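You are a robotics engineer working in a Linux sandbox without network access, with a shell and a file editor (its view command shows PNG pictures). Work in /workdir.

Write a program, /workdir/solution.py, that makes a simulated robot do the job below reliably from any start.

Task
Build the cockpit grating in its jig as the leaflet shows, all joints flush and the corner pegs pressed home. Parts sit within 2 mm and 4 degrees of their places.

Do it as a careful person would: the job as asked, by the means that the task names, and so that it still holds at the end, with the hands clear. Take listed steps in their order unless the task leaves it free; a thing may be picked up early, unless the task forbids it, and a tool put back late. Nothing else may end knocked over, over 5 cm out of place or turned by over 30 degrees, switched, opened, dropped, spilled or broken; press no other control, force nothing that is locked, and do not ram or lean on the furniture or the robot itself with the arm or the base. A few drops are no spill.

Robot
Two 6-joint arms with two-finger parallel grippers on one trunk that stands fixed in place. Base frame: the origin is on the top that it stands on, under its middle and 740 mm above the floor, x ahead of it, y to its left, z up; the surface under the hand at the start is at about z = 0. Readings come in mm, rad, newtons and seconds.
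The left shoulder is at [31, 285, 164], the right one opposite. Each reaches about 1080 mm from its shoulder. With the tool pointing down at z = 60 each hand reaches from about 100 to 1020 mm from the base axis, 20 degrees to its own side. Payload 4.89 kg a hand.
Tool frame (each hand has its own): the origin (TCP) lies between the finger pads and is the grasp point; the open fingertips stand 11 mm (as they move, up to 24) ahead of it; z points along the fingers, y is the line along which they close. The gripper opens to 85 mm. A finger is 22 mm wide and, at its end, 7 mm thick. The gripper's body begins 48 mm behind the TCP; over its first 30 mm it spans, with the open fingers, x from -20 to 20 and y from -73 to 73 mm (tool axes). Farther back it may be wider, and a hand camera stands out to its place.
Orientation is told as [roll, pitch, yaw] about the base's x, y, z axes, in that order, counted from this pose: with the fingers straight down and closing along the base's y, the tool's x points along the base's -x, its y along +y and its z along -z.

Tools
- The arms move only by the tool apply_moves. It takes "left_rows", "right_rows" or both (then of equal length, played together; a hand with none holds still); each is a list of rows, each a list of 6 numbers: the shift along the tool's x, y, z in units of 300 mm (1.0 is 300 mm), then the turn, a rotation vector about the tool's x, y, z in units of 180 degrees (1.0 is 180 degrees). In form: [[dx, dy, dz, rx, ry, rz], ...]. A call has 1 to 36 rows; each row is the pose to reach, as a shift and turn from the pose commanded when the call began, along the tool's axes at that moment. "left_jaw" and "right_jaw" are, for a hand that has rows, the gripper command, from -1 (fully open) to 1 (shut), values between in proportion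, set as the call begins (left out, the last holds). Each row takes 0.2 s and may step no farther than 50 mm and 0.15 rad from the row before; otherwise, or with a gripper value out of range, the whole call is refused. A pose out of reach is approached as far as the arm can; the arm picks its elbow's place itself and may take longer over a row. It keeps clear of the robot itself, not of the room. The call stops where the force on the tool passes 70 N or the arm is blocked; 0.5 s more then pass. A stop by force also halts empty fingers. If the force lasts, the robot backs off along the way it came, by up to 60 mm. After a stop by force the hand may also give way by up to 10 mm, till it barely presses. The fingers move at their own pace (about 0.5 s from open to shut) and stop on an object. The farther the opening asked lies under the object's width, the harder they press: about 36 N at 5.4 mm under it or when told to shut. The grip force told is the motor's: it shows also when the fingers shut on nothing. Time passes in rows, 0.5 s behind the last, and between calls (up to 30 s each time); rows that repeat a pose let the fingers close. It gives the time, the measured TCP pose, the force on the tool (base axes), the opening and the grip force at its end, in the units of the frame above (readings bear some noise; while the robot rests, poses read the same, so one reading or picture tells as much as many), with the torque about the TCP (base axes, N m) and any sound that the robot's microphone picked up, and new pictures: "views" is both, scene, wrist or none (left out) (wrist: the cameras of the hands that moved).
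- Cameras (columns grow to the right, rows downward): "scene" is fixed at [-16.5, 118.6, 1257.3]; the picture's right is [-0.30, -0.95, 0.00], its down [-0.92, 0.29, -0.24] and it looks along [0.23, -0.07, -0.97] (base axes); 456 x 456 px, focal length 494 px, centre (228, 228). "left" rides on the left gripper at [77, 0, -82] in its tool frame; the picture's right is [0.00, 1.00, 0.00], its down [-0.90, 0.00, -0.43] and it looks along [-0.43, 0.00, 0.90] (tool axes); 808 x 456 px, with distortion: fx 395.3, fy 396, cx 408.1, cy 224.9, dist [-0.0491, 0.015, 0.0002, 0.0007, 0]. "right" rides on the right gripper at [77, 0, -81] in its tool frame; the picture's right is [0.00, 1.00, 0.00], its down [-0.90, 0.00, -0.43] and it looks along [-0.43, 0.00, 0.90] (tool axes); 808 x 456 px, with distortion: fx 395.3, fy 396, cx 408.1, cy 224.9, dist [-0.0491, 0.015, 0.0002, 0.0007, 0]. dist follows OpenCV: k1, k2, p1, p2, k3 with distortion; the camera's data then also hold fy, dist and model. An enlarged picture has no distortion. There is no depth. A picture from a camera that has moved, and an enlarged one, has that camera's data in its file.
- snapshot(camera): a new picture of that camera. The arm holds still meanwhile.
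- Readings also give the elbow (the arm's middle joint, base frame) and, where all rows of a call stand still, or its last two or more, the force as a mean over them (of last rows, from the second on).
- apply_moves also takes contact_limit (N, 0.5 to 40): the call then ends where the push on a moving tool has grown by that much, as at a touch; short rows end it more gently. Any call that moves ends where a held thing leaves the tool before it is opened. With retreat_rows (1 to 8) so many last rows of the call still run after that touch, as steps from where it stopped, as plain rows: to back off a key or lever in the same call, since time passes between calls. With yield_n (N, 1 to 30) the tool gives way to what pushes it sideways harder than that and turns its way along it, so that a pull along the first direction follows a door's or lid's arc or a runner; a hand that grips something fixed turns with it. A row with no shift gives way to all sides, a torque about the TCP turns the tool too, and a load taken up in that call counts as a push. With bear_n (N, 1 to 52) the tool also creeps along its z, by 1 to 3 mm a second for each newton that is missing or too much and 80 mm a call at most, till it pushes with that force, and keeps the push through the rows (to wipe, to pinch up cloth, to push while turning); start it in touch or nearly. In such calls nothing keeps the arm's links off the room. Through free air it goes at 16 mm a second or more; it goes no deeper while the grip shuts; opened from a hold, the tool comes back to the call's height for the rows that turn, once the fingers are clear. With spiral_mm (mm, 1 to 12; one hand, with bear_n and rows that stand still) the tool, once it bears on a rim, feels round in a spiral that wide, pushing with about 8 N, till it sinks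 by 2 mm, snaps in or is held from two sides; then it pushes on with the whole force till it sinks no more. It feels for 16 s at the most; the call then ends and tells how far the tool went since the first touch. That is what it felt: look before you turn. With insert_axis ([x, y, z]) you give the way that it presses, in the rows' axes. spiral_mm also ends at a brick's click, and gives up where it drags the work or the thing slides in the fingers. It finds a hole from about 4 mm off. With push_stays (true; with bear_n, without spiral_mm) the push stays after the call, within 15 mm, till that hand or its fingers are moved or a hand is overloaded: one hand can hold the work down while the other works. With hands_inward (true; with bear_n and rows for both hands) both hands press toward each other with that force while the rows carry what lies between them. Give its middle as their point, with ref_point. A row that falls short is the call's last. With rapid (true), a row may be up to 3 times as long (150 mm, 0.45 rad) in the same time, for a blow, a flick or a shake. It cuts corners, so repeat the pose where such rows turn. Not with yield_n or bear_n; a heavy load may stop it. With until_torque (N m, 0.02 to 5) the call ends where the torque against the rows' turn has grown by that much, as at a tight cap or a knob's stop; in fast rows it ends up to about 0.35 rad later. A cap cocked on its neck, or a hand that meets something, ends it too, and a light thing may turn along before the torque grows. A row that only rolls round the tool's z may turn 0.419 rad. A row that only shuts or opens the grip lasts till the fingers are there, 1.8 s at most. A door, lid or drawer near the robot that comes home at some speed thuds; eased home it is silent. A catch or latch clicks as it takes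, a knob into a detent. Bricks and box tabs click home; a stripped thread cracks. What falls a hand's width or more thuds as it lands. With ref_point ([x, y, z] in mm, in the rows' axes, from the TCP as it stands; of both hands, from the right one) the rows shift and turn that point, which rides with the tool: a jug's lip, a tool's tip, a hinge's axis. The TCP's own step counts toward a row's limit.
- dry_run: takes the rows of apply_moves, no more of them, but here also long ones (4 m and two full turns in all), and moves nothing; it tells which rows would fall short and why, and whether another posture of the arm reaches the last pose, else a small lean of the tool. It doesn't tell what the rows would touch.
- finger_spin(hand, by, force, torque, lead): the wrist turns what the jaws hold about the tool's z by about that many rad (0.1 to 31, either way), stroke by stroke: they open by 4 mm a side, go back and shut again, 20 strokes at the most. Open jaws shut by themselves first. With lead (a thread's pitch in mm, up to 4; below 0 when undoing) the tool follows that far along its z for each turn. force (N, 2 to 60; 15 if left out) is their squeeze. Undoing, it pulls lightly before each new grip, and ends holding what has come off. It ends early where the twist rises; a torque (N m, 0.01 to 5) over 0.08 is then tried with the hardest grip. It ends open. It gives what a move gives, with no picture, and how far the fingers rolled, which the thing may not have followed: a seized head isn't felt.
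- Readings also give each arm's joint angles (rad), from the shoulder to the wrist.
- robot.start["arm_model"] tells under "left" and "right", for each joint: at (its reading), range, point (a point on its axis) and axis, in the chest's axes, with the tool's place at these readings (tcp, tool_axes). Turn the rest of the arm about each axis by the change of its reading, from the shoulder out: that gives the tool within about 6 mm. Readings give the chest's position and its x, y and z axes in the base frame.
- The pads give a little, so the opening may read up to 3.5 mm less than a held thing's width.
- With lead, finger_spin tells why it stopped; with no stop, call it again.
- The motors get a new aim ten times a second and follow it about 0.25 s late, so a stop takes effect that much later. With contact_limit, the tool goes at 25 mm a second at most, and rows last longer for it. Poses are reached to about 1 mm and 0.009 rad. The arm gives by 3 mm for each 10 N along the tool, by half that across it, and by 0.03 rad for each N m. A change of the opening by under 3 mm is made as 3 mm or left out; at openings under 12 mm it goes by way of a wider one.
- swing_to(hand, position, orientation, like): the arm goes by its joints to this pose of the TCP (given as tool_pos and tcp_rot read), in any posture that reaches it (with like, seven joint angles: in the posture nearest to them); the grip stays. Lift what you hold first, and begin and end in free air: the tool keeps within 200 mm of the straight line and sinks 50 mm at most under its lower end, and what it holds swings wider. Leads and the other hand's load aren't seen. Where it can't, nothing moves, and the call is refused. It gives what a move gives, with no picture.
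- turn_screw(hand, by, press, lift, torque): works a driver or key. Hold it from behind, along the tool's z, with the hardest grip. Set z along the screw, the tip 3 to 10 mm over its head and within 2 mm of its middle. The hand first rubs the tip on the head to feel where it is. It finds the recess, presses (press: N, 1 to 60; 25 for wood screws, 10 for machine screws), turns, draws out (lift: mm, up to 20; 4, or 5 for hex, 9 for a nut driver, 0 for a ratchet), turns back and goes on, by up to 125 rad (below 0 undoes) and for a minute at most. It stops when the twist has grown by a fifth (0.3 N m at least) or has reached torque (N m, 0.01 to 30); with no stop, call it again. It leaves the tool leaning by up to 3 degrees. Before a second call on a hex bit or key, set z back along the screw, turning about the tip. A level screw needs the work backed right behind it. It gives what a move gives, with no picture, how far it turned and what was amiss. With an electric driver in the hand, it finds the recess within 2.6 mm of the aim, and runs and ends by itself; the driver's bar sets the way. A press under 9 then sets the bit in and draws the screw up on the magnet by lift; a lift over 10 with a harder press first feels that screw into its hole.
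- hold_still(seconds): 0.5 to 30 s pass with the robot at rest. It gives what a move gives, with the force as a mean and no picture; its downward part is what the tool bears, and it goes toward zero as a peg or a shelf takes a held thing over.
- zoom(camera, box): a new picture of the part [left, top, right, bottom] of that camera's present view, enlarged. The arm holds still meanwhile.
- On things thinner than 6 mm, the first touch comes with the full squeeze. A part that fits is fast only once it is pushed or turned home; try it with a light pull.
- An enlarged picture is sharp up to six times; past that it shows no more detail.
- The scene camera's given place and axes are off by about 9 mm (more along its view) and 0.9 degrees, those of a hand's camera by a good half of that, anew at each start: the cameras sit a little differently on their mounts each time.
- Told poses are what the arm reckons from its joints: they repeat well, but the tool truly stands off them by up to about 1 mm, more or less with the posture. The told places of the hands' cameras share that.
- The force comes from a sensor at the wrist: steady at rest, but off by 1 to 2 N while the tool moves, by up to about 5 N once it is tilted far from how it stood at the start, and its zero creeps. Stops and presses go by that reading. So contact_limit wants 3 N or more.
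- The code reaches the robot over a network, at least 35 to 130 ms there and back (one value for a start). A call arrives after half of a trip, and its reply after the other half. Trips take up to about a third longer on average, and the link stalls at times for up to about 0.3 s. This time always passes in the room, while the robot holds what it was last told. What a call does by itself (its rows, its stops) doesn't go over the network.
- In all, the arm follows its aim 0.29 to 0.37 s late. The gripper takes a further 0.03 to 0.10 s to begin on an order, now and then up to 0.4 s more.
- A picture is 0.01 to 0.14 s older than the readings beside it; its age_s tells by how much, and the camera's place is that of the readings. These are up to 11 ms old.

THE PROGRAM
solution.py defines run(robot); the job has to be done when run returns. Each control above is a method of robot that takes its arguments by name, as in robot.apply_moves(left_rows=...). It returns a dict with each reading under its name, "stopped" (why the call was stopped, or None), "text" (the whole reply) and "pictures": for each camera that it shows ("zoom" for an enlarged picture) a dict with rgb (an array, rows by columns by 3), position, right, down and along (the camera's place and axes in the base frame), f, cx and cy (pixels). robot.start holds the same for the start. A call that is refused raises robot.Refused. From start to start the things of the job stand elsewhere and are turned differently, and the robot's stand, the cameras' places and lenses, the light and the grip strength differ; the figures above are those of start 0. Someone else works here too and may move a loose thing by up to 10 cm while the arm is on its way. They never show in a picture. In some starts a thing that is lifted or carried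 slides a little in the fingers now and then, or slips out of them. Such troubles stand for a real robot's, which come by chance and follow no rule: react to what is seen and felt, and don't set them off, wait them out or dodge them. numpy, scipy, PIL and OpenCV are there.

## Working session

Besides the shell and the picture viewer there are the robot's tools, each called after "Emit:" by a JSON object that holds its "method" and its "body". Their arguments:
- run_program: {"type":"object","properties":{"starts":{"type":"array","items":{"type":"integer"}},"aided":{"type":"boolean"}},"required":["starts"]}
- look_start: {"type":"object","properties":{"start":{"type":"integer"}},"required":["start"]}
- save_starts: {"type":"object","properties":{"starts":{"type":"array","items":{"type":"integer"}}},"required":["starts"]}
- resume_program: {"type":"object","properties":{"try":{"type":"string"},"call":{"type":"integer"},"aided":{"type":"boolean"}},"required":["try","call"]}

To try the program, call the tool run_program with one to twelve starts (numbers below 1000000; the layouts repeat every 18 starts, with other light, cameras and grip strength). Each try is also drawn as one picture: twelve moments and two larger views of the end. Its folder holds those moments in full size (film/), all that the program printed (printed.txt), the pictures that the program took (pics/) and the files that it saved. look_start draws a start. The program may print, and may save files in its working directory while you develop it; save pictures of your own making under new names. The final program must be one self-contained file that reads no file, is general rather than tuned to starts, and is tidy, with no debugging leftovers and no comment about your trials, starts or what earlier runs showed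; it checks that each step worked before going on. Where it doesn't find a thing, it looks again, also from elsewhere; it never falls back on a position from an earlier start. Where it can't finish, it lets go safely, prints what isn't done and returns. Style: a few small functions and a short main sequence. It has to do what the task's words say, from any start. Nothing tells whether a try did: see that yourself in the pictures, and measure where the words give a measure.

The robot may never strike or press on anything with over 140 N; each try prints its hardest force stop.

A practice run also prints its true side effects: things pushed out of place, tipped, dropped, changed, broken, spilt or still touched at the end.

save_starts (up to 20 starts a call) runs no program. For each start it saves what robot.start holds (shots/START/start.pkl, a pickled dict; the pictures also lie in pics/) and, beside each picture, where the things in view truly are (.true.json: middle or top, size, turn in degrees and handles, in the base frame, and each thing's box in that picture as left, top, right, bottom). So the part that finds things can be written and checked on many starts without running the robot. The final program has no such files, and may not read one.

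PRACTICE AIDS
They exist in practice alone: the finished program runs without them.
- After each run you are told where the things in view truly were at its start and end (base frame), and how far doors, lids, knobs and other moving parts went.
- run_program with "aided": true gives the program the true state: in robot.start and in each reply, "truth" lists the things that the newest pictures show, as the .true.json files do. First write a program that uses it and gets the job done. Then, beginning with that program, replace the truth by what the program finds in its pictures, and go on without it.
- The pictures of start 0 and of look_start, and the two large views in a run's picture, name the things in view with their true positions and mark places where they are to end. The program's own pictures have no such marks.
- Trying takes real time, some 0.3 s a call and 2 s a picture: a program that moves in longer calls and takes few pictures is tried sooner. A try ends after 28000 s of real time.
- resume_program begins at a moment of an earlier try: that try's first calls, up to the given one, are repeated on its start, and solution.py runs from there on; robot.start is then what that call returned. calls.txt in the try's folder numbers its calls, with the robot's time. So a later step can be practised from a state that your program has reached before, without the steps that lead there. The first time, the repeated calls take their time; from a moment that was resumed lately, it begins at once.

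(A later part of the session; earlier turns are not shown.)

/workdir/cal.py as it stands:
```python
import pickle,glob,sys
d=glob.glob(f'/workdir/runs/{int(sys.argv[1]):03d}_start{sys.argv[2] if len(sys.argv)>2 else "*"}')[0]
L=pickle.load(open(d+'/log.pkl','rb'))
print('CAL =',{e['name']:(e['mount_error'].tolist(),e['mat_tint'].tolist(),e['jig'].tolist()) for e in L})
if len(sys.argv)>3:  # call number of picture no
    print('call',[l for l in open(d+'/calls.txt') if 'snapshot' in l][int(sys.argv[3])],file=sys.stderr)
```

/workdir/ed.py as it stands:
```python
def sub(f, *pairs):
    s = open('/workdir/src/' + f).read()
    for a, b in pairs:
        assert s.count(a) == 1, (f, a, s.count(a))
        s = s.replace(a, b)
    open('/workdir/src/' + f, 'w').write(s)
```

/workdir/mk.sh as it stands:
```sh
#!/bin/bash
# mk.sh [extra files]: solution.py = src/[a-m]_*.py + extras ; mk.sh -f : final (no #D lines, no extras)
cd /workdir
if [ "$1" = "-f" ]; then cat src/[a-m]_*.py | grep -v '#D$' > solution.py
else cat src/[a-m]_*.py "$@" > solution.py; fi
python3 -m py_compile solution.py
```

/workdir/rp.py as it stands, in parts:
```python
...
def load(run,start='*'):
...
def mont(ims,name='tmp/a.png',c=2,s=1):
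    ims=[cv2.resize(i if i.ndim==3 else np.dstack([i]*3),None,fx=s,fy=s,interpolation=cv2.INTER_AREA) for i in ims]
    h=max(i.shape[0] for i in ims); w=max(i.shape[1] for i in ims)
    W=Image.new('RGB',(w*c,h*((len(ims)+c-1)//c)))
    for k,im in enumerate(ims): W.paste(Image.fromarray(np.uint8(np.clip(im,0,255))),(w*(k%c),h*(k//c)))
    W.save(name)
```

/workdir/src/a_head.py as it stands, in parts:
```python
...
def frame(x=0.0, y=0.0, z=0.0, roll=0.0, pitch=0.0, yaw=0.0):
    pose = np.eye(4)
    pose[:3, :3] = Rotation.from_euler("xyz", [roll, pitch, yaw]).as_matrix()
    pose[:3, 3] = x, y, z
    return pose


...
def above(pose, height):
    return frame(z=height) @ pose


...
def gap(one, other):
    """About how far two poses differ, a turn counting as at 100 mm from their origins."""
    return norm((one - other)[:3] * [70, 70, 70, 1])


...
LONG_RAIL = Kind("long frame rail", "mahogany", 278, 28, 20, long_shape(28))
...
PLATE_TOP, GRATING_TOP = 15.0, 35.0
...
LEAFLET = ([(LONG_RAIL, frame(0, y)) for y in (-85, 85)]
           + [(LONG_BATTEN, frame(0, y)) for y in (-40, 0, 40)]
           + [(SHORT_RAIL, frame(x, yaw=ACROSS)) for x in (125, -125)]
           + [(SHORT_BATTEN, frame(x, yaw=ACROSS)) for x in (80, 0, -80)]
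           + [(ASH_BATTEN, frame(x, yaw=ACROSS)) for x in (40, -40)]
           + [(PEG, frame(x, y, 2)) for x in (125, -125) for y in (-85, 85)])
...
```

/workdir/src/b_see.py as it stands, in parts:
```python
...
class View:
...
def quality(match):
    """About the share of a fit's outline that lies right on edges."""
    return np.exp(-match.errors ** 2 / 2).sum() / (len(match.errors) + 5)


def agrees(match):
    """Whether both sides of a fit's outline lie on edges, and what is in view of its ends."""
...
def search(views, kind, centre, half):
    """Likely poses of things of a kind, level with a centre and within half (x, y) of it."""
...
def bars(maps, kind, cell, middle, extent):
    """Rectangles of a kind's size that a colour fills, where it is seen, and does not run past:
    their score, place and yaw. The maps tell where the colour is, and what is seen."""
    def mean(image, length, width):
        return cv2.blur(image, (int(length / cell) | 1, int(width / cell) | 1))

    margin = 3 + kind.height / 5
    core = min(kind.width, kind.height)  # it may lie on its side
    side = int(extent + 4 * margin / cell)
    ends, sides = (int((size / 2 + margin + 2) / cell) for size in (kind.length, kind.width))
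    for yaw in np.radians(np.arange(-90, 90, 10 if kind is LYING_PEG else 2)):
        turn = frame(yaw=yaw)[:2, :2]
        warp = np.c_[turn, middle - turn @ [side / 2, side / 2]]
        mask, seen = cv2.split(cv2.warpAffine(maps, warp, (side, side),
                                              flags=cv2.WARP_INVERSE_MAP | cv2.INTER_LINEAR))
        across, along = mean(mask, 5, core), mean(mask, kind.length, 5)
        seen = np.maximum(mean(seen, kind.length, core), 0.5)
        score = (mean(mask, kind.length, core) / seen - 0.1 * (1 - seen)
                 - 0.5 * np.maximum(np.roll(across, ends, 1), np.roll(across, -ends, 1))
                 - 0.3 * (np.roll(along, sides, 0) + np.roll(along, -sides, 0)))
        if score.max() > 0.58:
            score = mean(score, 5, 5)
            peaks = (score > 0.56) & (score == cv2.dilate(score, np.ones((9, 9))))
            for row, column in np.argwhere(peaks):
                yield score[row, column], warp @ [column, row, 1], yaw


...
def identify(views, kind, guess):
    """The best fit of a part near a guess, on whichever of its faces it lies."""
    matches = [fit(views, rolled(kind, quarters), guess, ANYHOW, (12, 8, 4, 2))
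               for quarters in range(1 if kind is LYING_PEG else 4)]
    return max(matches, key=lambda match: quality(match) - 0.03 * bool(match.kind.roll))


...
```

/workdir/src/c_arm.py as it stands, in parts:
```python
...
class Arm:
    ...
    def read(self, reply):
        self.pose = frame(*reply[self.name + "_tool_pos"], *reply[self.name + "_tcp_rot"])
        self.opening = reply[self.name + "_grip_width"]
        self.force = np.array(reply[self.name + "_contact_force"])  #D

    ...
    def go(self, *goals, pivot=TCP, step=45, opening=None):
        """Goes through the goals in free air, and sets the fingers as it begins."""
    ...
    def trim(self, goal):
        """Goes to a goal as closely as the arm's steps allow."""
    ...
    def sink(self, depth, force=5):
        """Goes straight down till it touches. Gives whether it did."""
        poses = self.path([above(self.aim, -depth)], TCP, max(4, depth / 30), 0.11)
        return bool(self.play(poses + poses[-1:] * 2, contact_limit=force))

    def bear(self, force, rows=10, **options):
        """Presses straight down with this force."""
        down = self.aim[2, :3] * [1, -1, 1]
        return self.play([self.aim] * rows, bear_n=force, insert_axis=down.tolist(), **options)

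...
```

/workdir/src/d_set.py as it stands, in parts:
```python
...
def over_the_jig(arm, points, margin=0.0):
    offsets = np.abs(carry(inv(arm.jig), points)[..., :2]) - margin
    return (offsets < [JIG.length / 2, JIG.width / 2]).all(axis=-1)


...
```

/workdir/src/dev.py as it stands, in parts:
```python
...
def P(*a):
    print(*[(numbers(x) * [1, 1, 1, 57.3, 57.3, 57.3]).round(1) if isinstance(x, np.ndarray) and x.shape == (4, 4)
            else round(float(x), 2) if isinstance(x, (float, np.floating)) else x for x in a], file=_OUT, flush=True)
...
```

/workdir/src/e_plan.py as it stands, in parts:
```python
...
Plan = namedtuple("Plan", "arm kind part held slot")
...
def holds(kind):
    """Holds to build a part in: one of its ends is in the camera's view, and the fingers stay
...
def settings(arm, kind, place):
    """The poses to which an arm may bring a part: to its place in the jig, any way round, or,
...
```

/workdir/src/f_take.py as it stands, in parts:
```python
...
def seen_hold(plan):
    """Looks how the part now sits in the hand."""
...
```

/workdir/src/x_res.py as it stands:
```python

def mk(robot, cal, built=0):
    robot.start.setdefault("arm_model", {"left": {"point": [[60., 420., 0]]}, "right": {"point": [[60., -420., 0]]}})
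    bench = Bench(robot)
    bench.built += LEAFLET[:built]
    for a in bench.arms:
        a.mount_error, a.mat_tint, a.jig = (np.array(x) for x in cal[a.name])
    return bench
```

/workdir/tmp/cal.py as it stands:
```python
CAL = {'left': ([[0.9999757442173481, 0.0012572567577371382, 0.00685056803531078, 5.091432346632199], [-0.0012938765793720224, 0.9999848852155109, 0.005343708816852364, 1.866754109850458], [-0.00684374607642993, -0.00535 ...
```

```bash
cd /workdir && cat > tmp/x.py <<'E'

def run(robot):
    bench = mk(robot, CAL, 7)
    arm = bench.arms[1]
    kind, place = LEAFLET[7]
    held = holds(kind)[0]
    slot = min(settings(arm, kind, place), key=lambda s: gap(s @ inv(held), arm.pose))
    plan = arm.plan = Plan(arm, kind, slot, held, slot)
    for dx, dy, dyaw in [(0, 0, 0), (2, 0, 0), (-2, 0, 0), (0, 2, 0), (0, -2, 0), (1.5, 1.5, 0), (0, 0, 0.015), (0, 0, -0.015), (-1.5, 1.5, 0.01)]:
        arm.go(above(plan.slot, 24) @ frame(x=-12) @ inv(plan.held))
        seat = plan.slot @ inv(seen_hold(plan))
        arm.go(above(seat, 24))
        off = plan.slot @ frame(dx, dy, yaw=dyaw) @ inv(plan.slot)
        arm.trim(above(off @ seat, 13))
        arm.sink(14)
        P("TRY", dx, dy, dyaw, "laid", inv(seat) @ arm.pose)
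        if arm.pose[2, 3] - seat[2, 3] > 8:
            t0 = arm.text.split("\n")[0]
            r = arm.bear(8, spiral_mm=3)
            P("   spiral", inv(seat) @ arm.pose, arm.force, t0, [l[:200] for l in arm.text.split("\n") if not l.startswith(("left_", "right_", "chest"))])
        arm.go(above(arm.aim, 20))
E
./mk.sh src/x_res.py tmp/cal.py tmp/x.py src/dev.py
```

```text
(no output)
```

Emit:
{"method": "resume_program", "body": {"try": "runs/048_start301", "call": 306}}

```text
start 301: the program ran to its end; ended at 621 s after 77 calls; force stops 0; side effects: none; picture: runs/049_start301/film.png
truly, at the start (base frame, mm): long frame rail middle [381.0, 257.0, 10.0], turned 6.0 degrees; long frame rail middle [370.0, 318.0, 10.0], turned 0.0 degrees; long batten middle [384.0, 376.0, 10.0], turned 0.0 degrees; long batten middle [394.0, 419.0, 10.0], turned 2.0 degrees; long batten middle [260.0, 486.0, 10.0], turned 178.0 degrees; short frame rail middle [227.0, 10.0, 10.0], turned -80.0 degrees; short frame rail middle [212.0, -130.0, 10.0], turned -178.0 degrees; short batten middle [587.0, -78.0, 10.0], turned -88.0 degrees; ash batten middle [330.0, -253.0, 10.0], turned 0.0 degrees; short batten middle [348.0, -299.0, 10.0], turned 4.0 degrees; ash batten middle [330.0, -347.0, 10.0], turned 0.0 degrees; short batten middle [266.0, -517.0, 10.0], turned -85.0 degrees; corner peg middle [241.0, -179.0, 5.0], turned -79.0 degrees; corner peg middle [411.0, -170.0, 5.0], turned -99.0 degrees; corner peg middle [544.0, -244.0, 5.0], turned 168.0 degrees; corner peg middle [546.0, -405.0, 5.0], turned -82.0 degrees
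truly, at the end (base frame, mm): long frame rail middle [310.0, 50.0, 25.0], turned 90.0 degrees; long frame rail middle [480.0, 51.0, 25.0], turned 90.0 degrees; long batten middle [355.0, 50.0, 25.0], turned -90.0 degrees; long batten middle [395.0, 50.0, 25.0], turned 90.0 degrees; long batten middle [435.0, 50.0, 25.0], turned 90.0 degrees; short frame rail middle [395.0, 175.0, 25.0], turned 0.0 degrees; short frame rail middle [395.0, -75.0, 25.0], turned -180.0 degrees; short batten middle [587.0, -78.0, 10.0], turned -88.0 degrees; ash batten middle [330.0, -253.0, 10.0], turned 0.0 degrees; short batten middle [348.0, -299.0, 10.0], turned 4.0 degrees; ash batten middle [330.0, -347.0, 10.0], turned 0.0 degrees; short batten middle [392.0, 130.0, 38.0], turned 0.0 degrees; corner peg middle [241.0, -179.0, 5.0], turned -79.0 degrees; corner peg middle [411.0, -170.0, 5.0], turned -99.0 degrees; corner peg middle [544.0, -244.0, 5.0], turned 168.0 degrees; corner peg middle [546.0, -405.0, 5.0], turned -82.0 degrees
real 85 pics 10
```

```bash
cd /workdir && cut -c1-420 runs/049_start301/dbg.txt
```

```text
 inhand [-0.2 -0.3  0.1  0.  -0.9 -0.1] 0.75 True 67 0
TRY 0 0 0 laid [ 0.9  0.2  8.3  0.  -0.1  0.1]
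TROUBLE STOP [ 423.6  129.1   59.3   -0.8    1.1 -180. ] ['bear_n', 'insert_axis', 'spiral_mm'] stopped in row 10 (right hand): it sank and bears again, or is held from two sid
   spiral [ 1.8  1.2  6.  -0.8  0.2  0.2] [0.5 0.4 0.4] time: 478.0 ['time: 484.2', "right joints allow a turn about the tool's z of: [5.411, -0.698]", 'the right tool went since the first touch: [-0.8, -0.9, 0.2]', 'stopped in row 10 (right hand): it sank and bears again, or is held from two sides; the commanded pose is now the measured one']
 inhand [-0.1 -0.3  0.2  0.  -0.7 -0.2] 0.74 True 65 1
TRY 2 0 0 laid [ 1.7  0.4  6.2  0.1 -0.   0.1]
 inhand [ 0.  -0.3  0.1  0.  -0.6 -0.2] 0.76 True 66 2
TRY -2 0 0 laid [-2.4 -0.2 10.1 -0.1 -0.2 -0. ]
TROUBLE STOP [425.6 128.8  63.4  -1.    0.8 179.8] ['bear_n', 'insert_axis', 'spiral_mm'] stopped in row 10 (right hand): it sank and bears again, or is held from two sid
   spiral [ 0.1  1.6 10.2 -0.9  0.2 -0.2] [0.4 0.8 0.3] time: 497.3 ['time: 502.6', "right joints allow a turn about the tool's z of: [5.411, -0.698]", 'the right tool went since the first touch: [-2.4, -1.7, 0.1]', 'stopped in row 10 (right hand): it sank and bears again, or is held from two sides; the commanded pose is now the measured one']
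 inhand [-0.  -0.3  0.1  0.  -1.  -0.1] 0.75 True 63 3
TRY 0 2 0 laid [-0.2  1.   9.6  0.  -0.   0.1]
TROUBLE STOP [ 422.9  131.1   59.2    0.7    2.  -179.7] ['bear_n', 'insert_axis', 'spiral_mm'] stopped in row 10 (right hand): it sank and bears again, or is held from two sid
   spiral [ 2.5 -0.7  5.8  0.7  1.   0.5] [ 0.1 -0.9  0.8] time: 512.9 ['time: 522.7', "right joints allow a turn about the tool's z of: [5.411, -0.698]", 'the right tool went since the first touch: [-2.8, 1.6, -3.8]', 'stopped in row 10 (right hand): it sank and bears again, or is held from two sides; the commanded pose is now the measured one']
 inhand [ 0.2 -0.2  0.1  0.  -1.  -0.3] 0.74 True 63 4
TRY 0 -2 0 laid [-0.1 -0.3 12.   0.1 -0.1 -0. ]
TROUBLE STOP [424.  129.2  59.2  -0.6   1.4 179.6] ['bear_n', 'insert_axis', 'spiral_mm'] stopped in row 10 (right hand): it sank and bears again, or is held from two sid
   spiral [ 1.7  1.4  5.8 -0.6  0.4 -0.4] [0.1 0.3 1. ] time: 532.8 ['time: 542.1', "right joints allow a turn about the tool's z of: [5.411, -0.698]", 'the right tool went since the first touch: [-1.6, -1.7, -3.8]', 'stopped in row 10 (right hand): it sank and bears again, or is held from two sides; the commanded pose is now the measured one']
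 inhand [ 0.2 -0.   0.1  0.  -1.   0.2] 0.74 True 66 5
TRY 1.5 1.5 0 laid [ 1.3  0.8  8.1  0.  -0.1  0.1]
TROUBLE STOP [422.9 130.8  59.2  -0.1   1.8 180. ] ['bear_n', 'insert_axis', 'spiral_mm'] stopped in row 10 (right hand): it sank and bears again, or is held from two sid
   spiral [ 2.8 -0.3  5.8 -0.   0.8  0.4] [ 0.7 -0.4  0.2] time: 548.7 ['time: 555.3', "right joints allow a turn about the tool's z of: [5.411, -0.698]", 'the right tool went since the first touch: [-1.3, 1.3, 0.0]', 'stopped in row 10 (right hand): it sank and bears again, or is held from two sides; the commanded pose is now the measured one']
 inhand [ 0.2  0.   0.1  0.  -1.  -0.1] 0.72 True 64 6
TRY 0 0 0.01 laid [-0.1 -0.   9.7  0.4  0.3  1. ]
TROUBLE STOP [ 423.1  129.    59.4   -1.1    1.9 -179.2] ['bear_n', 'insert_axis', 'spiral_mm'] stopped in row 10 (right hand): it sank and bears again, or is held from two sid
   spiral [ 2.5  1.7  6.  -1.1  0.9  0.9] [0.7 0.7 1.4] time: 565.5 ['time: 576.1', "right joints allow a turn about the tool's z of: [5.411, -0.698]", 'the right tool went since the first touch: [-2.5, -1.8, -3.7]', 'stopped in row 10 (right hand): it sank and bears again, or is held from two sides; the commanded pose is now the measured one']
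 inhand [ 0.1 -0.5  0.1  0.  -1.2 -0.5] 0.75 True 64 7
TRY 0 0 -0.01 laid [ 0.3  0.7  9.  -0.2  0.1 -1. ]
TROUBLE STOP [424.2 129.2  59.4  -0.7   0.9 179.2] ['bear_n', 'insert_axis', 'spiral_mm'] stopped in row 10 (right hand): it sank and bears again, or is held from two sid
   spiral [ 1.2  1.2  5.9 -0.7 -0.3 -1.1] [0.3 0.3 0.7] time: 584.2 ['time: 591.3', "right joints allow a turn about the tool's z of: [5.411, -0.698]", 'the right tool went since the first touch: [-0.7, -0.7, -2.9]', 'stopped in row 10 (right hand): it sank and bears again, or is held from two sides; the commanded pose is now the measured one']
 inhand [-0.2  0.1  0.   0.  -1.2  0.2] 0.69 True 65 8
TRY -1.5 1.5 0.01 laid [-2.   1.1  9.8 -0.1  0.2  0.5]
TROUBLE STOP [ 424.4  130.7   59.4    0.5    0.4 -178.9] ['bear_n', 'insert_axis', 'spiral_mm'] stopped in row 10 (right hand): it sank and bears again, or is held from two sid
   spiral [ 0.8 -0.1  5.8  0.5 -0.8  1.5] [-0.4 -0.8  0.9] time: 597.7 ['time: 609.5', "right joints allow a turn about the tool's z of: [5.411, -0.524]", 'the right tool went since the first touch: [-2.7, 0.7, -3.5]', 'stopped in row 10 (right hand): it sank and bears again, or is held from two sides; the commanded pose is now the measured one']
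```

```bash
cd /workdir && awk '/^corner peg/{n++} n==4' runs/048_start12/dbg.txt | grep -v '^  dry' | cut -c1-150 | head -70; awk '/^corner peg/{n++} n==4' runs/048_start12/dbg.txt | grep -c '^  dry'
```

```text
corner peg [-125.   85.]
 hints corner peg [ 208. -444.] [467. -11.] [ 438. -161.] [639. 711.] [627. 543.] [449. 105.]
 examine 108 1 [ 433.4 -326.6   -2.3   -1.4    1.4   -0.2] 0.71 False
 examine 110 1 [467.5 -12.   -0.   -0.2  -1.3 -80.8] 0.77 True
 spare (array([-370]), array([265]))
TROUBLE neither arm reaches it 120 ['time: 1275.7', 'time: 1293.2']
 examine 120 1 [467.3 -11.9   0.6   0.   -2.1 -80.9] 0.77 True
 spare (array([-375]), array([265]))
TROUBLE neither arm reaches it 130 ['time: 1333.8', 'time: 1350.4']
 examine 130 1 [467.3 -11.7  -0.5  -0.3  -1.7 -81. ] 0.76 True
 spare (array([-370]), array([265]))
TROUBLE neither arm reaches it 140 ['time: 1391.7', 'time: 1409.6']
 examine 140 1 [467.3 -11.9   0.1  -0.2  -2.3 -81. ] 0.76 True
 spare (array([-370]), array([265]))
TROUBLE neither arm reaches it 150 ['time: 1449.8', 'time: 1467.3']
 hints corner peg [626. 535.] [466. -11.] [633. 642.] [ 658. -350.] [624. 634.] [ 656. -654.]
 examine 151 1 [467.5 -12.2   0.8   0.2  -1.8 -81.2] 0.78 True
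 spare (array([-435]), array([265]))
 plan right [467.4 -12.    0.    0.    0.   98.8] [ 0.   0.  -1.6] doubt 1.77 slot [344.7 273.   24.8   0.    0.   90. ]
 hover [0.2 0.  0.3 0.  0.  0.2] 0.62 False 161
TROUBLE it is no longer where it was seen 162 ['time: 1534.6', 'time: 1557.6']
 examine 162 1 [467.3 -11.8   0.2  -0.1  -2.2 -80.6] 0.78 True
 spare (array([-370]), array([265]))
TROUBLE neither arm reaches it 172 ['time: 1597.9', 'time: 1615.6']
 examine 172 1 [446.5 105.2  16.8  -0.4  -2.1  88.6] 0.7 True
 spare (array([-370]), array([265]))
 plan right [446.5 105.2  16.8   0.   -2.1  88.6] [ 0.   0.  -1.6] doubt 0.0 slot [344.7 265.   24.8   0.    0.  -90. ]
 hover [-0.8 -3.2  0.2  0.   0.   2.2] 0.46 False 182
 sunk [ -0.5   0.1 -15.6  -0.1   0.1  -0.1]
TROUBLE the fingers find no room beside it 183 ['time: 1656.0', 'time: 1682.8']
 examine 183 1 [467.8 -11.5  -1.7   0.8   1.6 -82.3] 0.74 True
 spare (array([-435]), array([265]))
 plan right [467.7 -11.6   0.    0.    0.  -82.3] [-0.   0.  -1.6] doubt 1.68 slot [344.7 257.   24.8   0.    0.   90. ]
 hover [ 0.1 -0.4 -0.8  0.   0.   1.2] 0.84 True 193
 sunk [-0.4 -0.4 -0.2 -0.   0.2 -0.2]
 grip 32.0 [-0.4 -0.1  0.1]
 hints corner peg [635. 640.] [467. -11.] [  73. -452.] [451.  67.] [452.  32.] [451. -11.]
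 examine 194 1 [634.7 700.9   7.1   0.3   0.2 -93.1] 0.71 False
 examine 196 1 [ 444.7 -142.3   44.5   -0.    -0.2    0. ] 0.6 False
 examine 198 1 [ 445.  -156.5   -4.6   -0.5    4.4   -3.6] 0.72 True
 spare (array([-370]), array([310]))
 plan right [ 445.4 -156.4    0.     0.     0.    -3.6] [4. 0. 1.] doubt 0.0 slot [348.7 316.9  24.8   0.    0.   60. ]
 hover [ 0.3  2.  -0.9  0.   0.   3.5] 0.44 False 208
TROUBLE it is no longer where it was seen 209 ['time: 1852.7', 'time: 1874.9']
 nothing at [ 445.4 -156.4    0.     0.     0.    -3.6] 209
 nothing at [ 445.4 -156.4    0.     0.     0.    -3.6] 210
 hints corner peg [344. 263.] [639. 710.] [ 659. -355.] [ 440. -161.] [ 63. 447.] [ 124. -429.]
 examine 211 1 [344.5 262.5   0.1   0.2   0.5  -0.1] 0.89 True
 plan left [344.5 262.5   0.    0.    0.   -0.1] [-11.   0.   0.] doubt 0.0 slot [ 344.7 -164.6   99.8   -0.   -45.   -90. ]
 hover [ 1.6  0.5 -1.6  0.   0.   0.2] 0.89 True 213
 sunk [-0.1 -0.2  0.3  0.2 -0.1 -0.1]
 grip 10.1 [ 0.3 -0.6  0.9]
 inhand [-0.1 -0.4  0.1  0.  -0.  -0.1] 0.58 False 15 214
 meet [ 345.  -165.   112.7    0.1  -44.5  -89.9] [ 344.8 -209.9  128.3   45.5    0.     0.3] [ 0.1 -1.8  1.9]
 grip 10.1 [ 0.1 -1.1  3.4]
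 inhand [-1.5 -0.6 -1.4  0.1 -0.8 -0. ] 0.69 True 23 215
 above [ 0.343  0.038 21.653]
 stuck [0.843 0.238 5.753] [-0.5 -1.1  6.8]
 home [ 1.943  0.438 -6.147] [-1.9 -2.6 19.9] False
 press 3.72
  bear -1.38 [-5.3 -1.5 25.6] True
15
```

```bash
cd /workdir && cat > v1.py <<'E'
from rp import *
V=load(48,12)
W=load(48,4)
ims=[V[k].rgb for k in (110,111,161,182)]+[W[k].rgb for k in (131,133)]
mont(ims,c=2,s=0.8)
E
python3 v1.py; awk '/^corner peg/{n++} n==4' runs/048_start4/dbg.txt | grep -v '^  dry' | cut -c1-150 | head -40
```

```text
corner peg [-125.   85.]
 hints corner peg [ 523. -342.] [678. 334.] [ 710. -556.]
 examine 131 1 [ 454.2 -439.8   -0.3    0.2   -4.   -81.7] 0.86 True
 plan right [ 454.1 -439.5    0.     0.     0.   -81.7] [-11.   0.   0.] doubt 2.35 slot [395.2  65.9  99.8   0.  -45.   90. ]
 hover [ 0.7 -0.1 -1.4  0.   0.  -0.7] 0.86 True 133
 sunk [-0.1 -0.  -8.9  0.  -0.2 -0. ]
TROUBLE the fingers find no room beside it 134 ['time: 1557.8', 'time: 1580.1']
 examine 134 1 [ 454.2 -440.1    0.5   -0.    -3.9  -81.8] 0.88 True
 plan right [ 454.1 -439.7    0.     0.     0.    98.3] [-11.   0.   0.] doubt 4.22 slot [395.2  65.9  99.8   0.  -45.   90. ]
 hover [ 1.1  0.4 -1.3  0.   0.  -0.4] 0.89 True 136
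 sunk [-0.5  0.2 -8.9  0.1  0.1  0. ]
TROUBLE the fingers find no room beside it 137 ['time: 1557.8', 'time: 1598.9']
 examine 137 1 [ 454.1 -439.7   -0.2   -0.2   -3.4  -82. ] 0.86 True
 plan right [ 454.1 -439.4    0.     0.     0.   -82. ] [-11.   0.   0.] doubt 5.16 slot [395.2  65.9  99.8   0.  -45.   90. ]
 hover [ 0.8  0.1 -1.5  0.   0.  -0.2] 0.85 True 139
 sunk [-0.5  0.1 -8.8 -0.1  0.1  0.2]
TROUBLE the fingers find no room beside it 140 ['time: 1557.8', 'time: 1620.0']
 examine 140 1 [ 690.2 -565.2    5.8    0.9    3.1  -75.2] 0.67 True
 hints corner peg [678. 334.] [ 710. -556.]
 examine 143 1 [ 691.6 -800.4    1.7    0.1   -1.2  -80.1] 0.54 False
 hints corner peg [ 454. -439.] [678. 336.] [ 478. -443.] [ 705. -789.] [ 708. -555.] [ 725. -562.]
 examine 153 1 [ 690.5 -565.3    6.     2.7    3.5  -74.7] 0.68 False
 examine 156 1 [ 454.2 -439.8   -0.1   -0.7   -3.6  -81.7] 0.87 True
 spare (array([-565]), array([65]))
 plan right [ 454.2 -439.5    0.     0.     0.    98.3] [ 0.   0.  -1.6] doubt 0.0 slot [396.   65.   24.8   0.    0.   90. ]
 hover [ 0.2  0.4 -0.1  0.   0.  -0.6] 0.89 True 166
 sunk [-0.1  0.7 -0.1  0.2 -0.1 -0.2]
 grip 31.9 [ 0.4 -2.2  0. ]
 hints corner peg [ 454. -439.] [ 490. -358.] [  61. -412.] [ 710. -554.] [ 726. -559.] [672. 229.]
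 examine 167 1 [ 689.6 -566.1    8.3    2.6    3.1  -75.3] 0.69 False
 nothing at [ 490.5 -358.     0.     0.     0.     0. ] 169
 examine 170 1 [ 203.  -302.1   19.3    0.2    0.4   58.9] 0.27 False
 examine 172 1 [ 691.3 -799.7    2.9    1.1    0.2  -79.4] 0.57 True
 examine 174 1 [ 691.  -799.7    1.6    1.     0.   -79.3] 0.6 True
 nothing at [672.3 228.7   0.    0.    0.   60. ] 176
 examine 177 1 [675.  442.5  19.5  -1.1  12.8 -85.9] 0.71 False
 hints corner peg [397.  64.] [677. 334.] [ 710. -556.] [ 492. -358.] [ 704. -786.] [688. 507.]
 examine 187 1 [397.4  63.6   0.6   0.1   0.    0.4] 0.89 True
 plan left [397.4  63.6   0.    0.    0.    0.4] [-11.   0.   0.] doubt 0.0 slot [396.  115.8  99.8  -0.  -45.  -90. ]
 hover [ 0.9  0.6 -1.4  0.   0.  -0. ] 0.88 True 189
```

View /workdir/tmp/a.png

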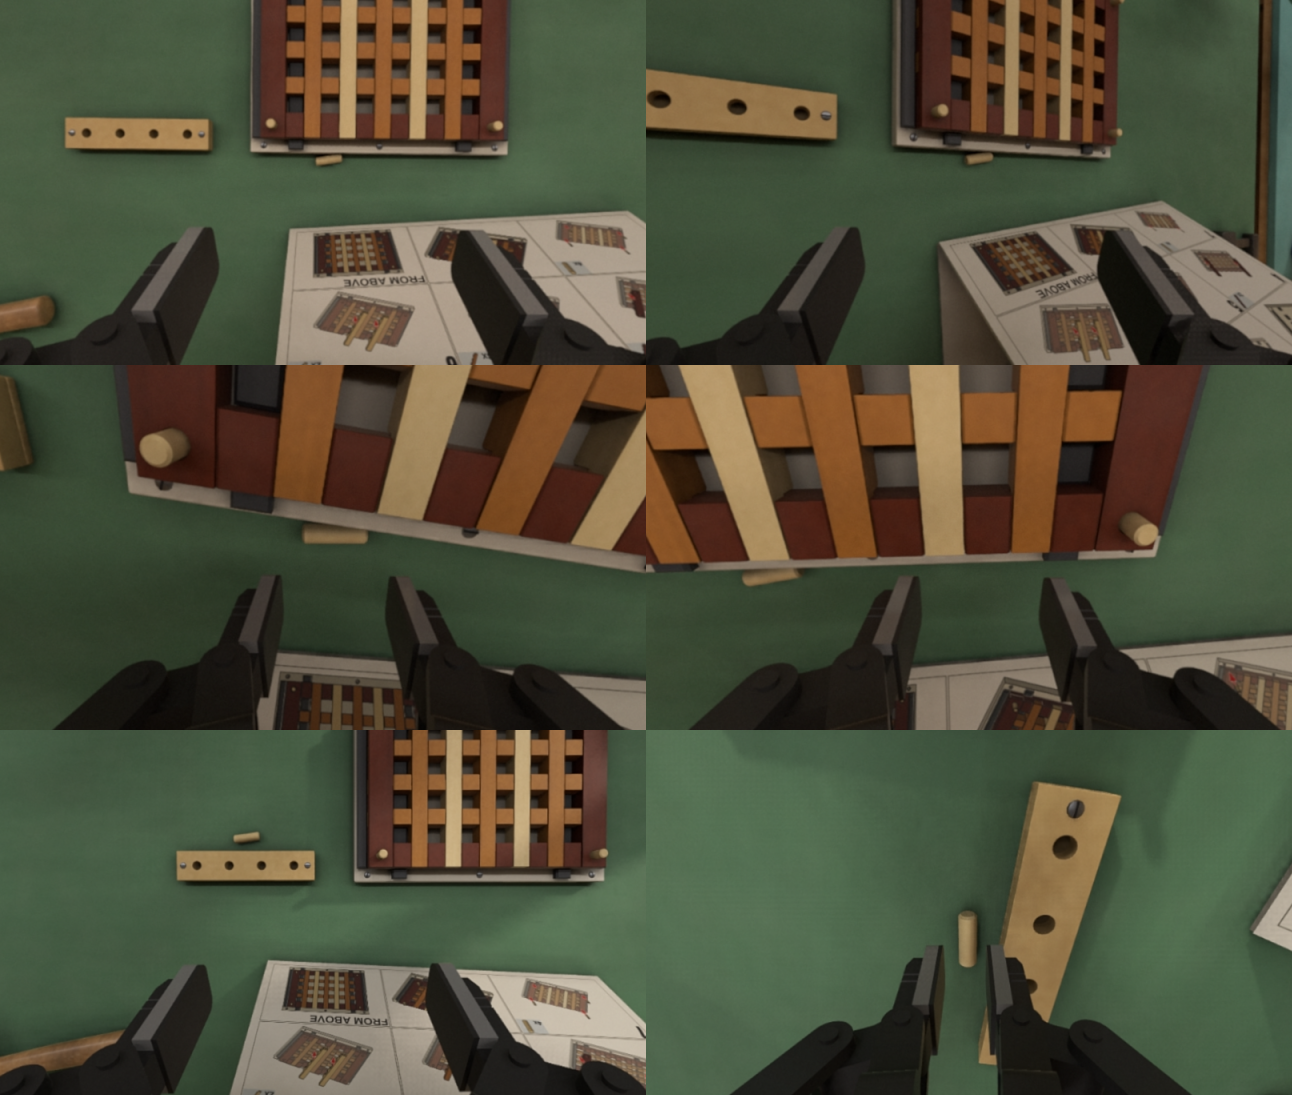

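```bash
cd /workdir && cat > tmp/st.py <<'E'
import glob,re
rows=[]
for d in sorted(glob.glob('runs/04[5-8]_start*')):
    L=open(d+'/dbg.txt').read().split('\n'); part=''
    for i,l in enumerate(L):
        if re.match('(long|short|ash|corner)',l): part=l.split(' [')[0]
        m=re.match(r' plan .* doubt ([\d.]+)',l)
        if m and float(m[1])>0:
            nxt=[x for x in L[i+1:i+5] if not x.startswith('  dry')]
            out=[x[:60] for x in nxt if x.startswith((' sunk','TROUBLE'))]
            rows.append((float(m[1]),d[5:],part,out))
for r in sorted(rows): print(r)
print()
q=[]
for d in sorted(glob.glob('runs/04[5-8]_start*')):
    L=open(d+'/dbg.txt').read().split('\n'); part=''
    for i,l in enumerate(L):
        if re.match('(long|short|ash|corner)',l): part=l.split(' [')[0]
        m=re.match(r' examine (\d+) (\d) \[(.*)\] ([\d.]+) True',l)
        if m and part.startswith('corner'): q.append((float(m[4]),d[5:],m[1],m[3].split()[:3]))
for r in sorted(q)[:22]: print(r)
print(len(q))
E
python3 tmp/st.py
```

```text
(0.01, '047_start12', 'corner peg', [' sunk [ 0.1 -0.8  0.1 -0.  -0.1 -0. ]', "TROUBLE the fingers did not close on it 103 ['time: 1212.5',"])
(0.01, '047_start12', 'long frame rail', [' sunk [ 0.   0.4  0.2  0.1 -0.1 -0. ]'])
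(0.02, '048_start301', 'short batten', [' sunk [-0.2  0.3  0.2 -0.1  0.   0.1]'])
(0.03, '047_start6', 'short batten', [' sunk [-0.3 -0.1 -0.7  0.1  0.  -0. ]'])
(0.06, '045_start13', 'long frame rail', [' sunk [-0.1 -0.4 -0.5  0.2  0.1 -0.1]'])
(0.06, '047_start10', 'short frame rail', [' sunk [ 0.1 -0.5  0.2 -0.  -0.1  0. ]'])
(0.07, '046_start17', 'corner peg', [' sunk [ 0.1  0.8  0.  -0.  -0.2  0.1]'])
(0.08, '045_start17', 'corner peg', [' sunk [ 0.   0.3 -0.2  0.  -0.1 -0. ]'])
(0.08, '048_start4', 'short batten', [' sunk [ 0.3 -0.3  0.5  0.  -0.2 -0.1]'])
(0.09, '045_start16', 'corner peg', [' sunk [-0.5 -0.   0.2  0.1  0.  -0.1]'])
(0.17, '046_start0', 'short batten', [' sunk [ 0.4  0.6 -0.6  0.1 -0.   0.1]'])
(0.17, '046_start17', 'corner peg', [' sunk [-0.6  0.5  0.4 -0.2 -0.  -0.1]'])
(0.56, '048_start302', 'short frame rail', [' sunk [-0.7  0.1  0.5  0.1  0.1 -0.1]'])
(0.6, '045_start13', 'short batten', [' sunk [-0.3  0.3  0.2 -0.   0.2 -0. ]'])
(0.66, '048_start302', 'short batten', [' sunk [ 0.  -0.3 -0.3 -0.1 -0.1 -0.2]'])
(0.8, '045_start15', 'short batten', [' sunk [-0.1 -0.1 -0.3 -0.   0.2 -0.2]'])
(0.92, '046_start1', 'short batten', [' sunk [-0.3  0.1  0.1  0.2  0.1 -0.2]'])
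(1.17, '047_start12', 'short batten', [' sunk [-0.7 -0.  -0.4 -0.1  0.   0.1]'])
(1.27, '048_start12', 'short batten', [' sunk [ 0.9  0.1 -0.1  0.1 -0.2 -0.2]'])
(1.29, '045_start14', 'corner peg', [' sunk [-0.1 -0.9  0.1 -0.1 -0.1 -0.2]'])
(1.33, '047_start12', 'corner peg', ["TROUBLE it is no longer where it was seen 148 ['time: 1526.0"])
(1.68, '048_start12', 'corner peg', [' sunk [-0.4 -0.4 -0.2 -0.   0.2 -0.2]'])
(1.69, '047_start10', 'long batten', [' sunk [-0.3  0.1  0.2  0.1  0.1 -0.2]'])
(1.73, '047_start12', 'corner peg', [' sunk [ 0.  -0.3 -0.   0.1 -0.1  0.2]'])
(1.75, '047_start10', 'corner peg', [' sunk [-0.1 -0.1  0.2 -0.1 -0.2 -0.2]'])
(1.77, '048_start12', 'corner peg', ["TROUBLE it is no longer where it was seen 162 ['time: 1534.6"])
(2.0, '046_start8', 'long frame rail', [' sunk [ 0.3  0.7  0.4  0.1  0.1 -0.1]'])
(2.0, '047_start6', 'long frame rail', ["TROUBLE it is no longer where it was seen 19 ['time: 113.9\\n"])
(2.15, '048_start4', 'corner peg', [' sunk [-0.2 -0.2 -8.9  0.   0.2  0.2]', "TROUBLE the fingers find no room beside it 112 ['time: 1151."])
(2.35, '048_start4', 'corner peg', [' sunk [-0.1 -0.  -8.9  0.  -0.2 -0. ]', "TROUBLE the fingers find no room beside it 134 ['time: 1557."])
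(3.0, '045_start17', 'corner peg', [' sunk [ 0.5 -0.5 -5.2 -0.2  0.   0.2]', "TROUBLE the fingers find no room beside it 85 ['time: 926.9\\"])
(3.0, '047_start12', 'corner peg', [' sunk [-0.2 -0.6 -0.2  0.1 -0.1  0.1]', "TROUBLE the fingers did not close on it 114 ['time: 1293.2',"])
(4.05, '045_start14', 'short batten', [' sunk [-0.2 -0.7 -2.1 -0.2  0.1  0.2]'])
(4.22, '048_start4', 'corner peg', [' sunk [-0.5  0.2 -8.9  0.1  0.1  0. ]', "TROUBLE the fingers find no room beside it 137 ['time: 1557."])
(5.16, '048_start4', 'corner peg', [' sunk [-0.5  0.1 -8.8 -0.1  0.1  0.2]', "TROUBLE the fingers find no room beside it 140 ['time: 1557."])
(5.33, '048_start302', 'short batten', [' sunk [-0.5  0.4 -1.9  0.   0.2  0.2]'])
(6.01, '047_start12', 'corner peg', [' sunk [ 0.   0.3 -0.3 -0.   0.1 -0. ]', "TROUBLE the fingers did not close on it 135 ['time: 1434.5',"])
(9.0, '047_start12', 'corner peg', [' sunk [-0.2  0.4  0.7  0.  -0.2 -0.1]', "TROUBLE the fingers did not close on it 159 ['time: 1588.4',"])

(0.57, '048_start4', '172', ['691.3', '-799.7', '2.9'])
(0.6, '048_start4', '174', ['691.', '-799.7', '1.6'])
(0.67, '048_start4', '140', ['690.2', '-565.2', '5.8'])
(0.7, '048_start12', '172', ['446.5', '105.2', '16.8'])
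(0.72, '048_start12', '198', ['445.', '-156.5', '-4.6'])
(0.73, '046_start17', '95', ['494.4', '-358.3', '-7.6'])
(0.74, '047_start12', '137', ['467.7', '-10.2', '0.4'])
(0.74, '048_start12', '183', ['467.8', '-11.5', '-1.7'])
(0.75, '046_start2', '75', ['182.8', '-328.7', '-0.3'])
(0.76, '048_start12', '130', ['467.3', '-11.7', '-0.5'])
(0.76, '048_start12', '140', ['467.3', '-11.9', '0.1'])
(0.77, '047_start12', '148', ['467.4', '-12.', '-0.1'])
(0.77, '047_start12', '159', ['467.4', '-20.9', '0.2'])
(0.77, '047_start12', '92', ['467.1', '-12.1', '0.3'])
(0.77, '048_start12', '110', ['467.5', '-12.', '-0.'])
(0.77, '048_start12', '120', ['467.3', '-11.9', '0.6'])
(0.78, '047_start12', '124', ['467.4', '-12.1', '0.8'])
(0.78, '048_start12', '151', ['467.5', '-12.2', '0.8'])
(0.78, '048_start12', '162', ['467.3', '-11.8', '0.2'])
(0.79, '047_start12', '103', ['467.4', '-11.9', '0.2'])
(0.79, '047_start12', '114', ['467.3', '-12.1', '0.2'])
(0.8, '048_start4', '117', ['521.8', '-344.8', '-0.5'])
133
```

```bash
cd /workdir && python3 - <<'E'
from ed import sub
sub('b_see.py',
("""    ends, sides = (int((size / 2 + margin + 2) / cell) for size in (kind.length, kind.width))
""","""    ends, beyond, sides = (int((size + margin + 2) / cell)
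                           for size in (kind.length / 2, kind.length / 2 + kind.width, kind.width / 2))
"""),
("""        score = (mean(mask, kind.length, core) / seen - 0.1 * (1 - seen)
                 - 0.5 * np.maximum(np.roll(across, ends, 1), np.roll(across, -ends, 1))
""","""        near, far = (np.array([np.roll(across, way * step, 1) for way in (-1, 1)])
                     for step in (ends, beyond))  # another part may lie across an end
        score = (mean(mask, kind.length, core) / seen - 0.1 * (1 - seen)
                 - 0.15 * near.sum(axis=0) - 0.35 * np.minimum(near, far).max(axis=0)
"""))
E
cat > v1.py <<'E'
from rp import *
V=load(48,300)
for k,spot in ((20,(430,50)),(31,(430,50)),(33,(430,50)),(41,(450,45)),(45,(450,45))):
    top,side=V[k],V[k+1]
    gs=[p for z in (0,18,GRATING_TOP) for p in search([top],LONG_RAIL,frame(*spot,z),(260,260))]
    for g in gs:
        if over_the_jig(top.arm,g[:3,3]):
            m=identify([top],LONG_RAIL,g); m2=identify([top,side],LONG_RAIL,g)
            P(k,g[:3,3].round(),quality(m),'|',m2.kind.roll,m2.pose,quality(m2),agrees(m2))
E
python3 v1.py
```

```text
20 [430. 108.   0.] 0.62 | 1 [436.7 105.3  19.3 -16.7   0.1  89.1] 0.46 False
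20 [423. -90.   0.] 0.37 | 1 [419.8 -86.7  22.8  54.3  -0.   88.9] 0.37 False
20 [431.  49.  18.] 0.76 | 2 [437.6  48.3  21.1  27.    0.  -90.9] 0.85 True
20 [424. 188.  18.] 0.39 | 2 [431.7 183.3  19.   -5.   -0.1 -90.6] 0.33 False
20 [431.  55.  35.] 0.75 | 2 [437.6  48.3  21.1 -26.9  -0.   89.1] 0.85 True
31 [430. 108.   0.] 0.65 | 0 [431.   99.4  23.2   3.8   3.8  89.3] 0.44 False
31 [430. -74.   0.] 0.45 | 0 [427.7 -72.8  29.6  -9.2  -0.2 -91.4] 0.35 False
31 [431.  49.  18.] 0.78 | 2 [436.   49.1  19.8 -20.4  -0.1  89. ] 0.88 True
31 [424. 188.  18.] 0.39 | 2 [431.6 187.3  19.9  -4.7  -0.1 -90.7] 0.33 False
31 [431.  55.  35.] 0.78 | 2 [436.2  49.   20.1 -21.4  -0.1  89. ] 0.85 True
33 [431.  41.   0.] 0.73 | 2 [430.9  48.   14.5   5.1   0.1  89. ] 0.57 True
33 [427. 188.   0.] 0.39 | 0 [430.6 196.1  -2.9  -6.7 -15.2 -89.1] 0.23 False
33 [431.  49.  18.] 0.78 | 2 [437.5  48.3  20.4 -25.9  -0.1  89. ] 0.85 True
33 [424. 190.  18.] 0.37 | 2 [435.5 189.4  26.4  24.9   5.  -87.6] 0.3 False
33 [419. -90.  18.] 0.36 | 0 [427.7 -89.   29.2   6.7  -0.   88.8] 0.32 False
33 [432.  55.  35.] 0.76 | 2 [437.4  48.3  20.3 -25.4  -0.1  89. ] 0.86 True
41 [443.  21.   0.] 0.87 | 2 [445.5  24.6  13.7  -2.2   0.2  76.9] 0.83 False
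41 [444.  23.  18.] 0.87 | 2 [445.5  24.6  13.7  -2.1   0.2  76.9] 0.83 False
41 [446.  36.  35.] 0.8 | 0 [448.3  36.3  15.5  -2.3   0.2  76.9] 0.54 False
41 [ 268. -101.   35.] 0.74 | 0 [ 246.9 -127.     6.8  -34.5   -1.    -1.1] 0.69 True
45 [443.  17.   0.] 0.88 | 2 [445.6  24.6  14.   -3.2   0.2  76.9] 0.81 False
45 [444.  23.  18.] 0.88 | 2 [444.7  24.8  14.4   0.2   0.   76.9] 0.81 False
45 [445.  36.  35.] 0.81 | 2 [448.   34.   13.3  -3.7   0.3  76.9] 0.68 False
45 [269. -98.  35.] 0.68 | 0 [ 262.8 -126.3    9.   -34.2    4.3   -4.8] 0.69 False
```

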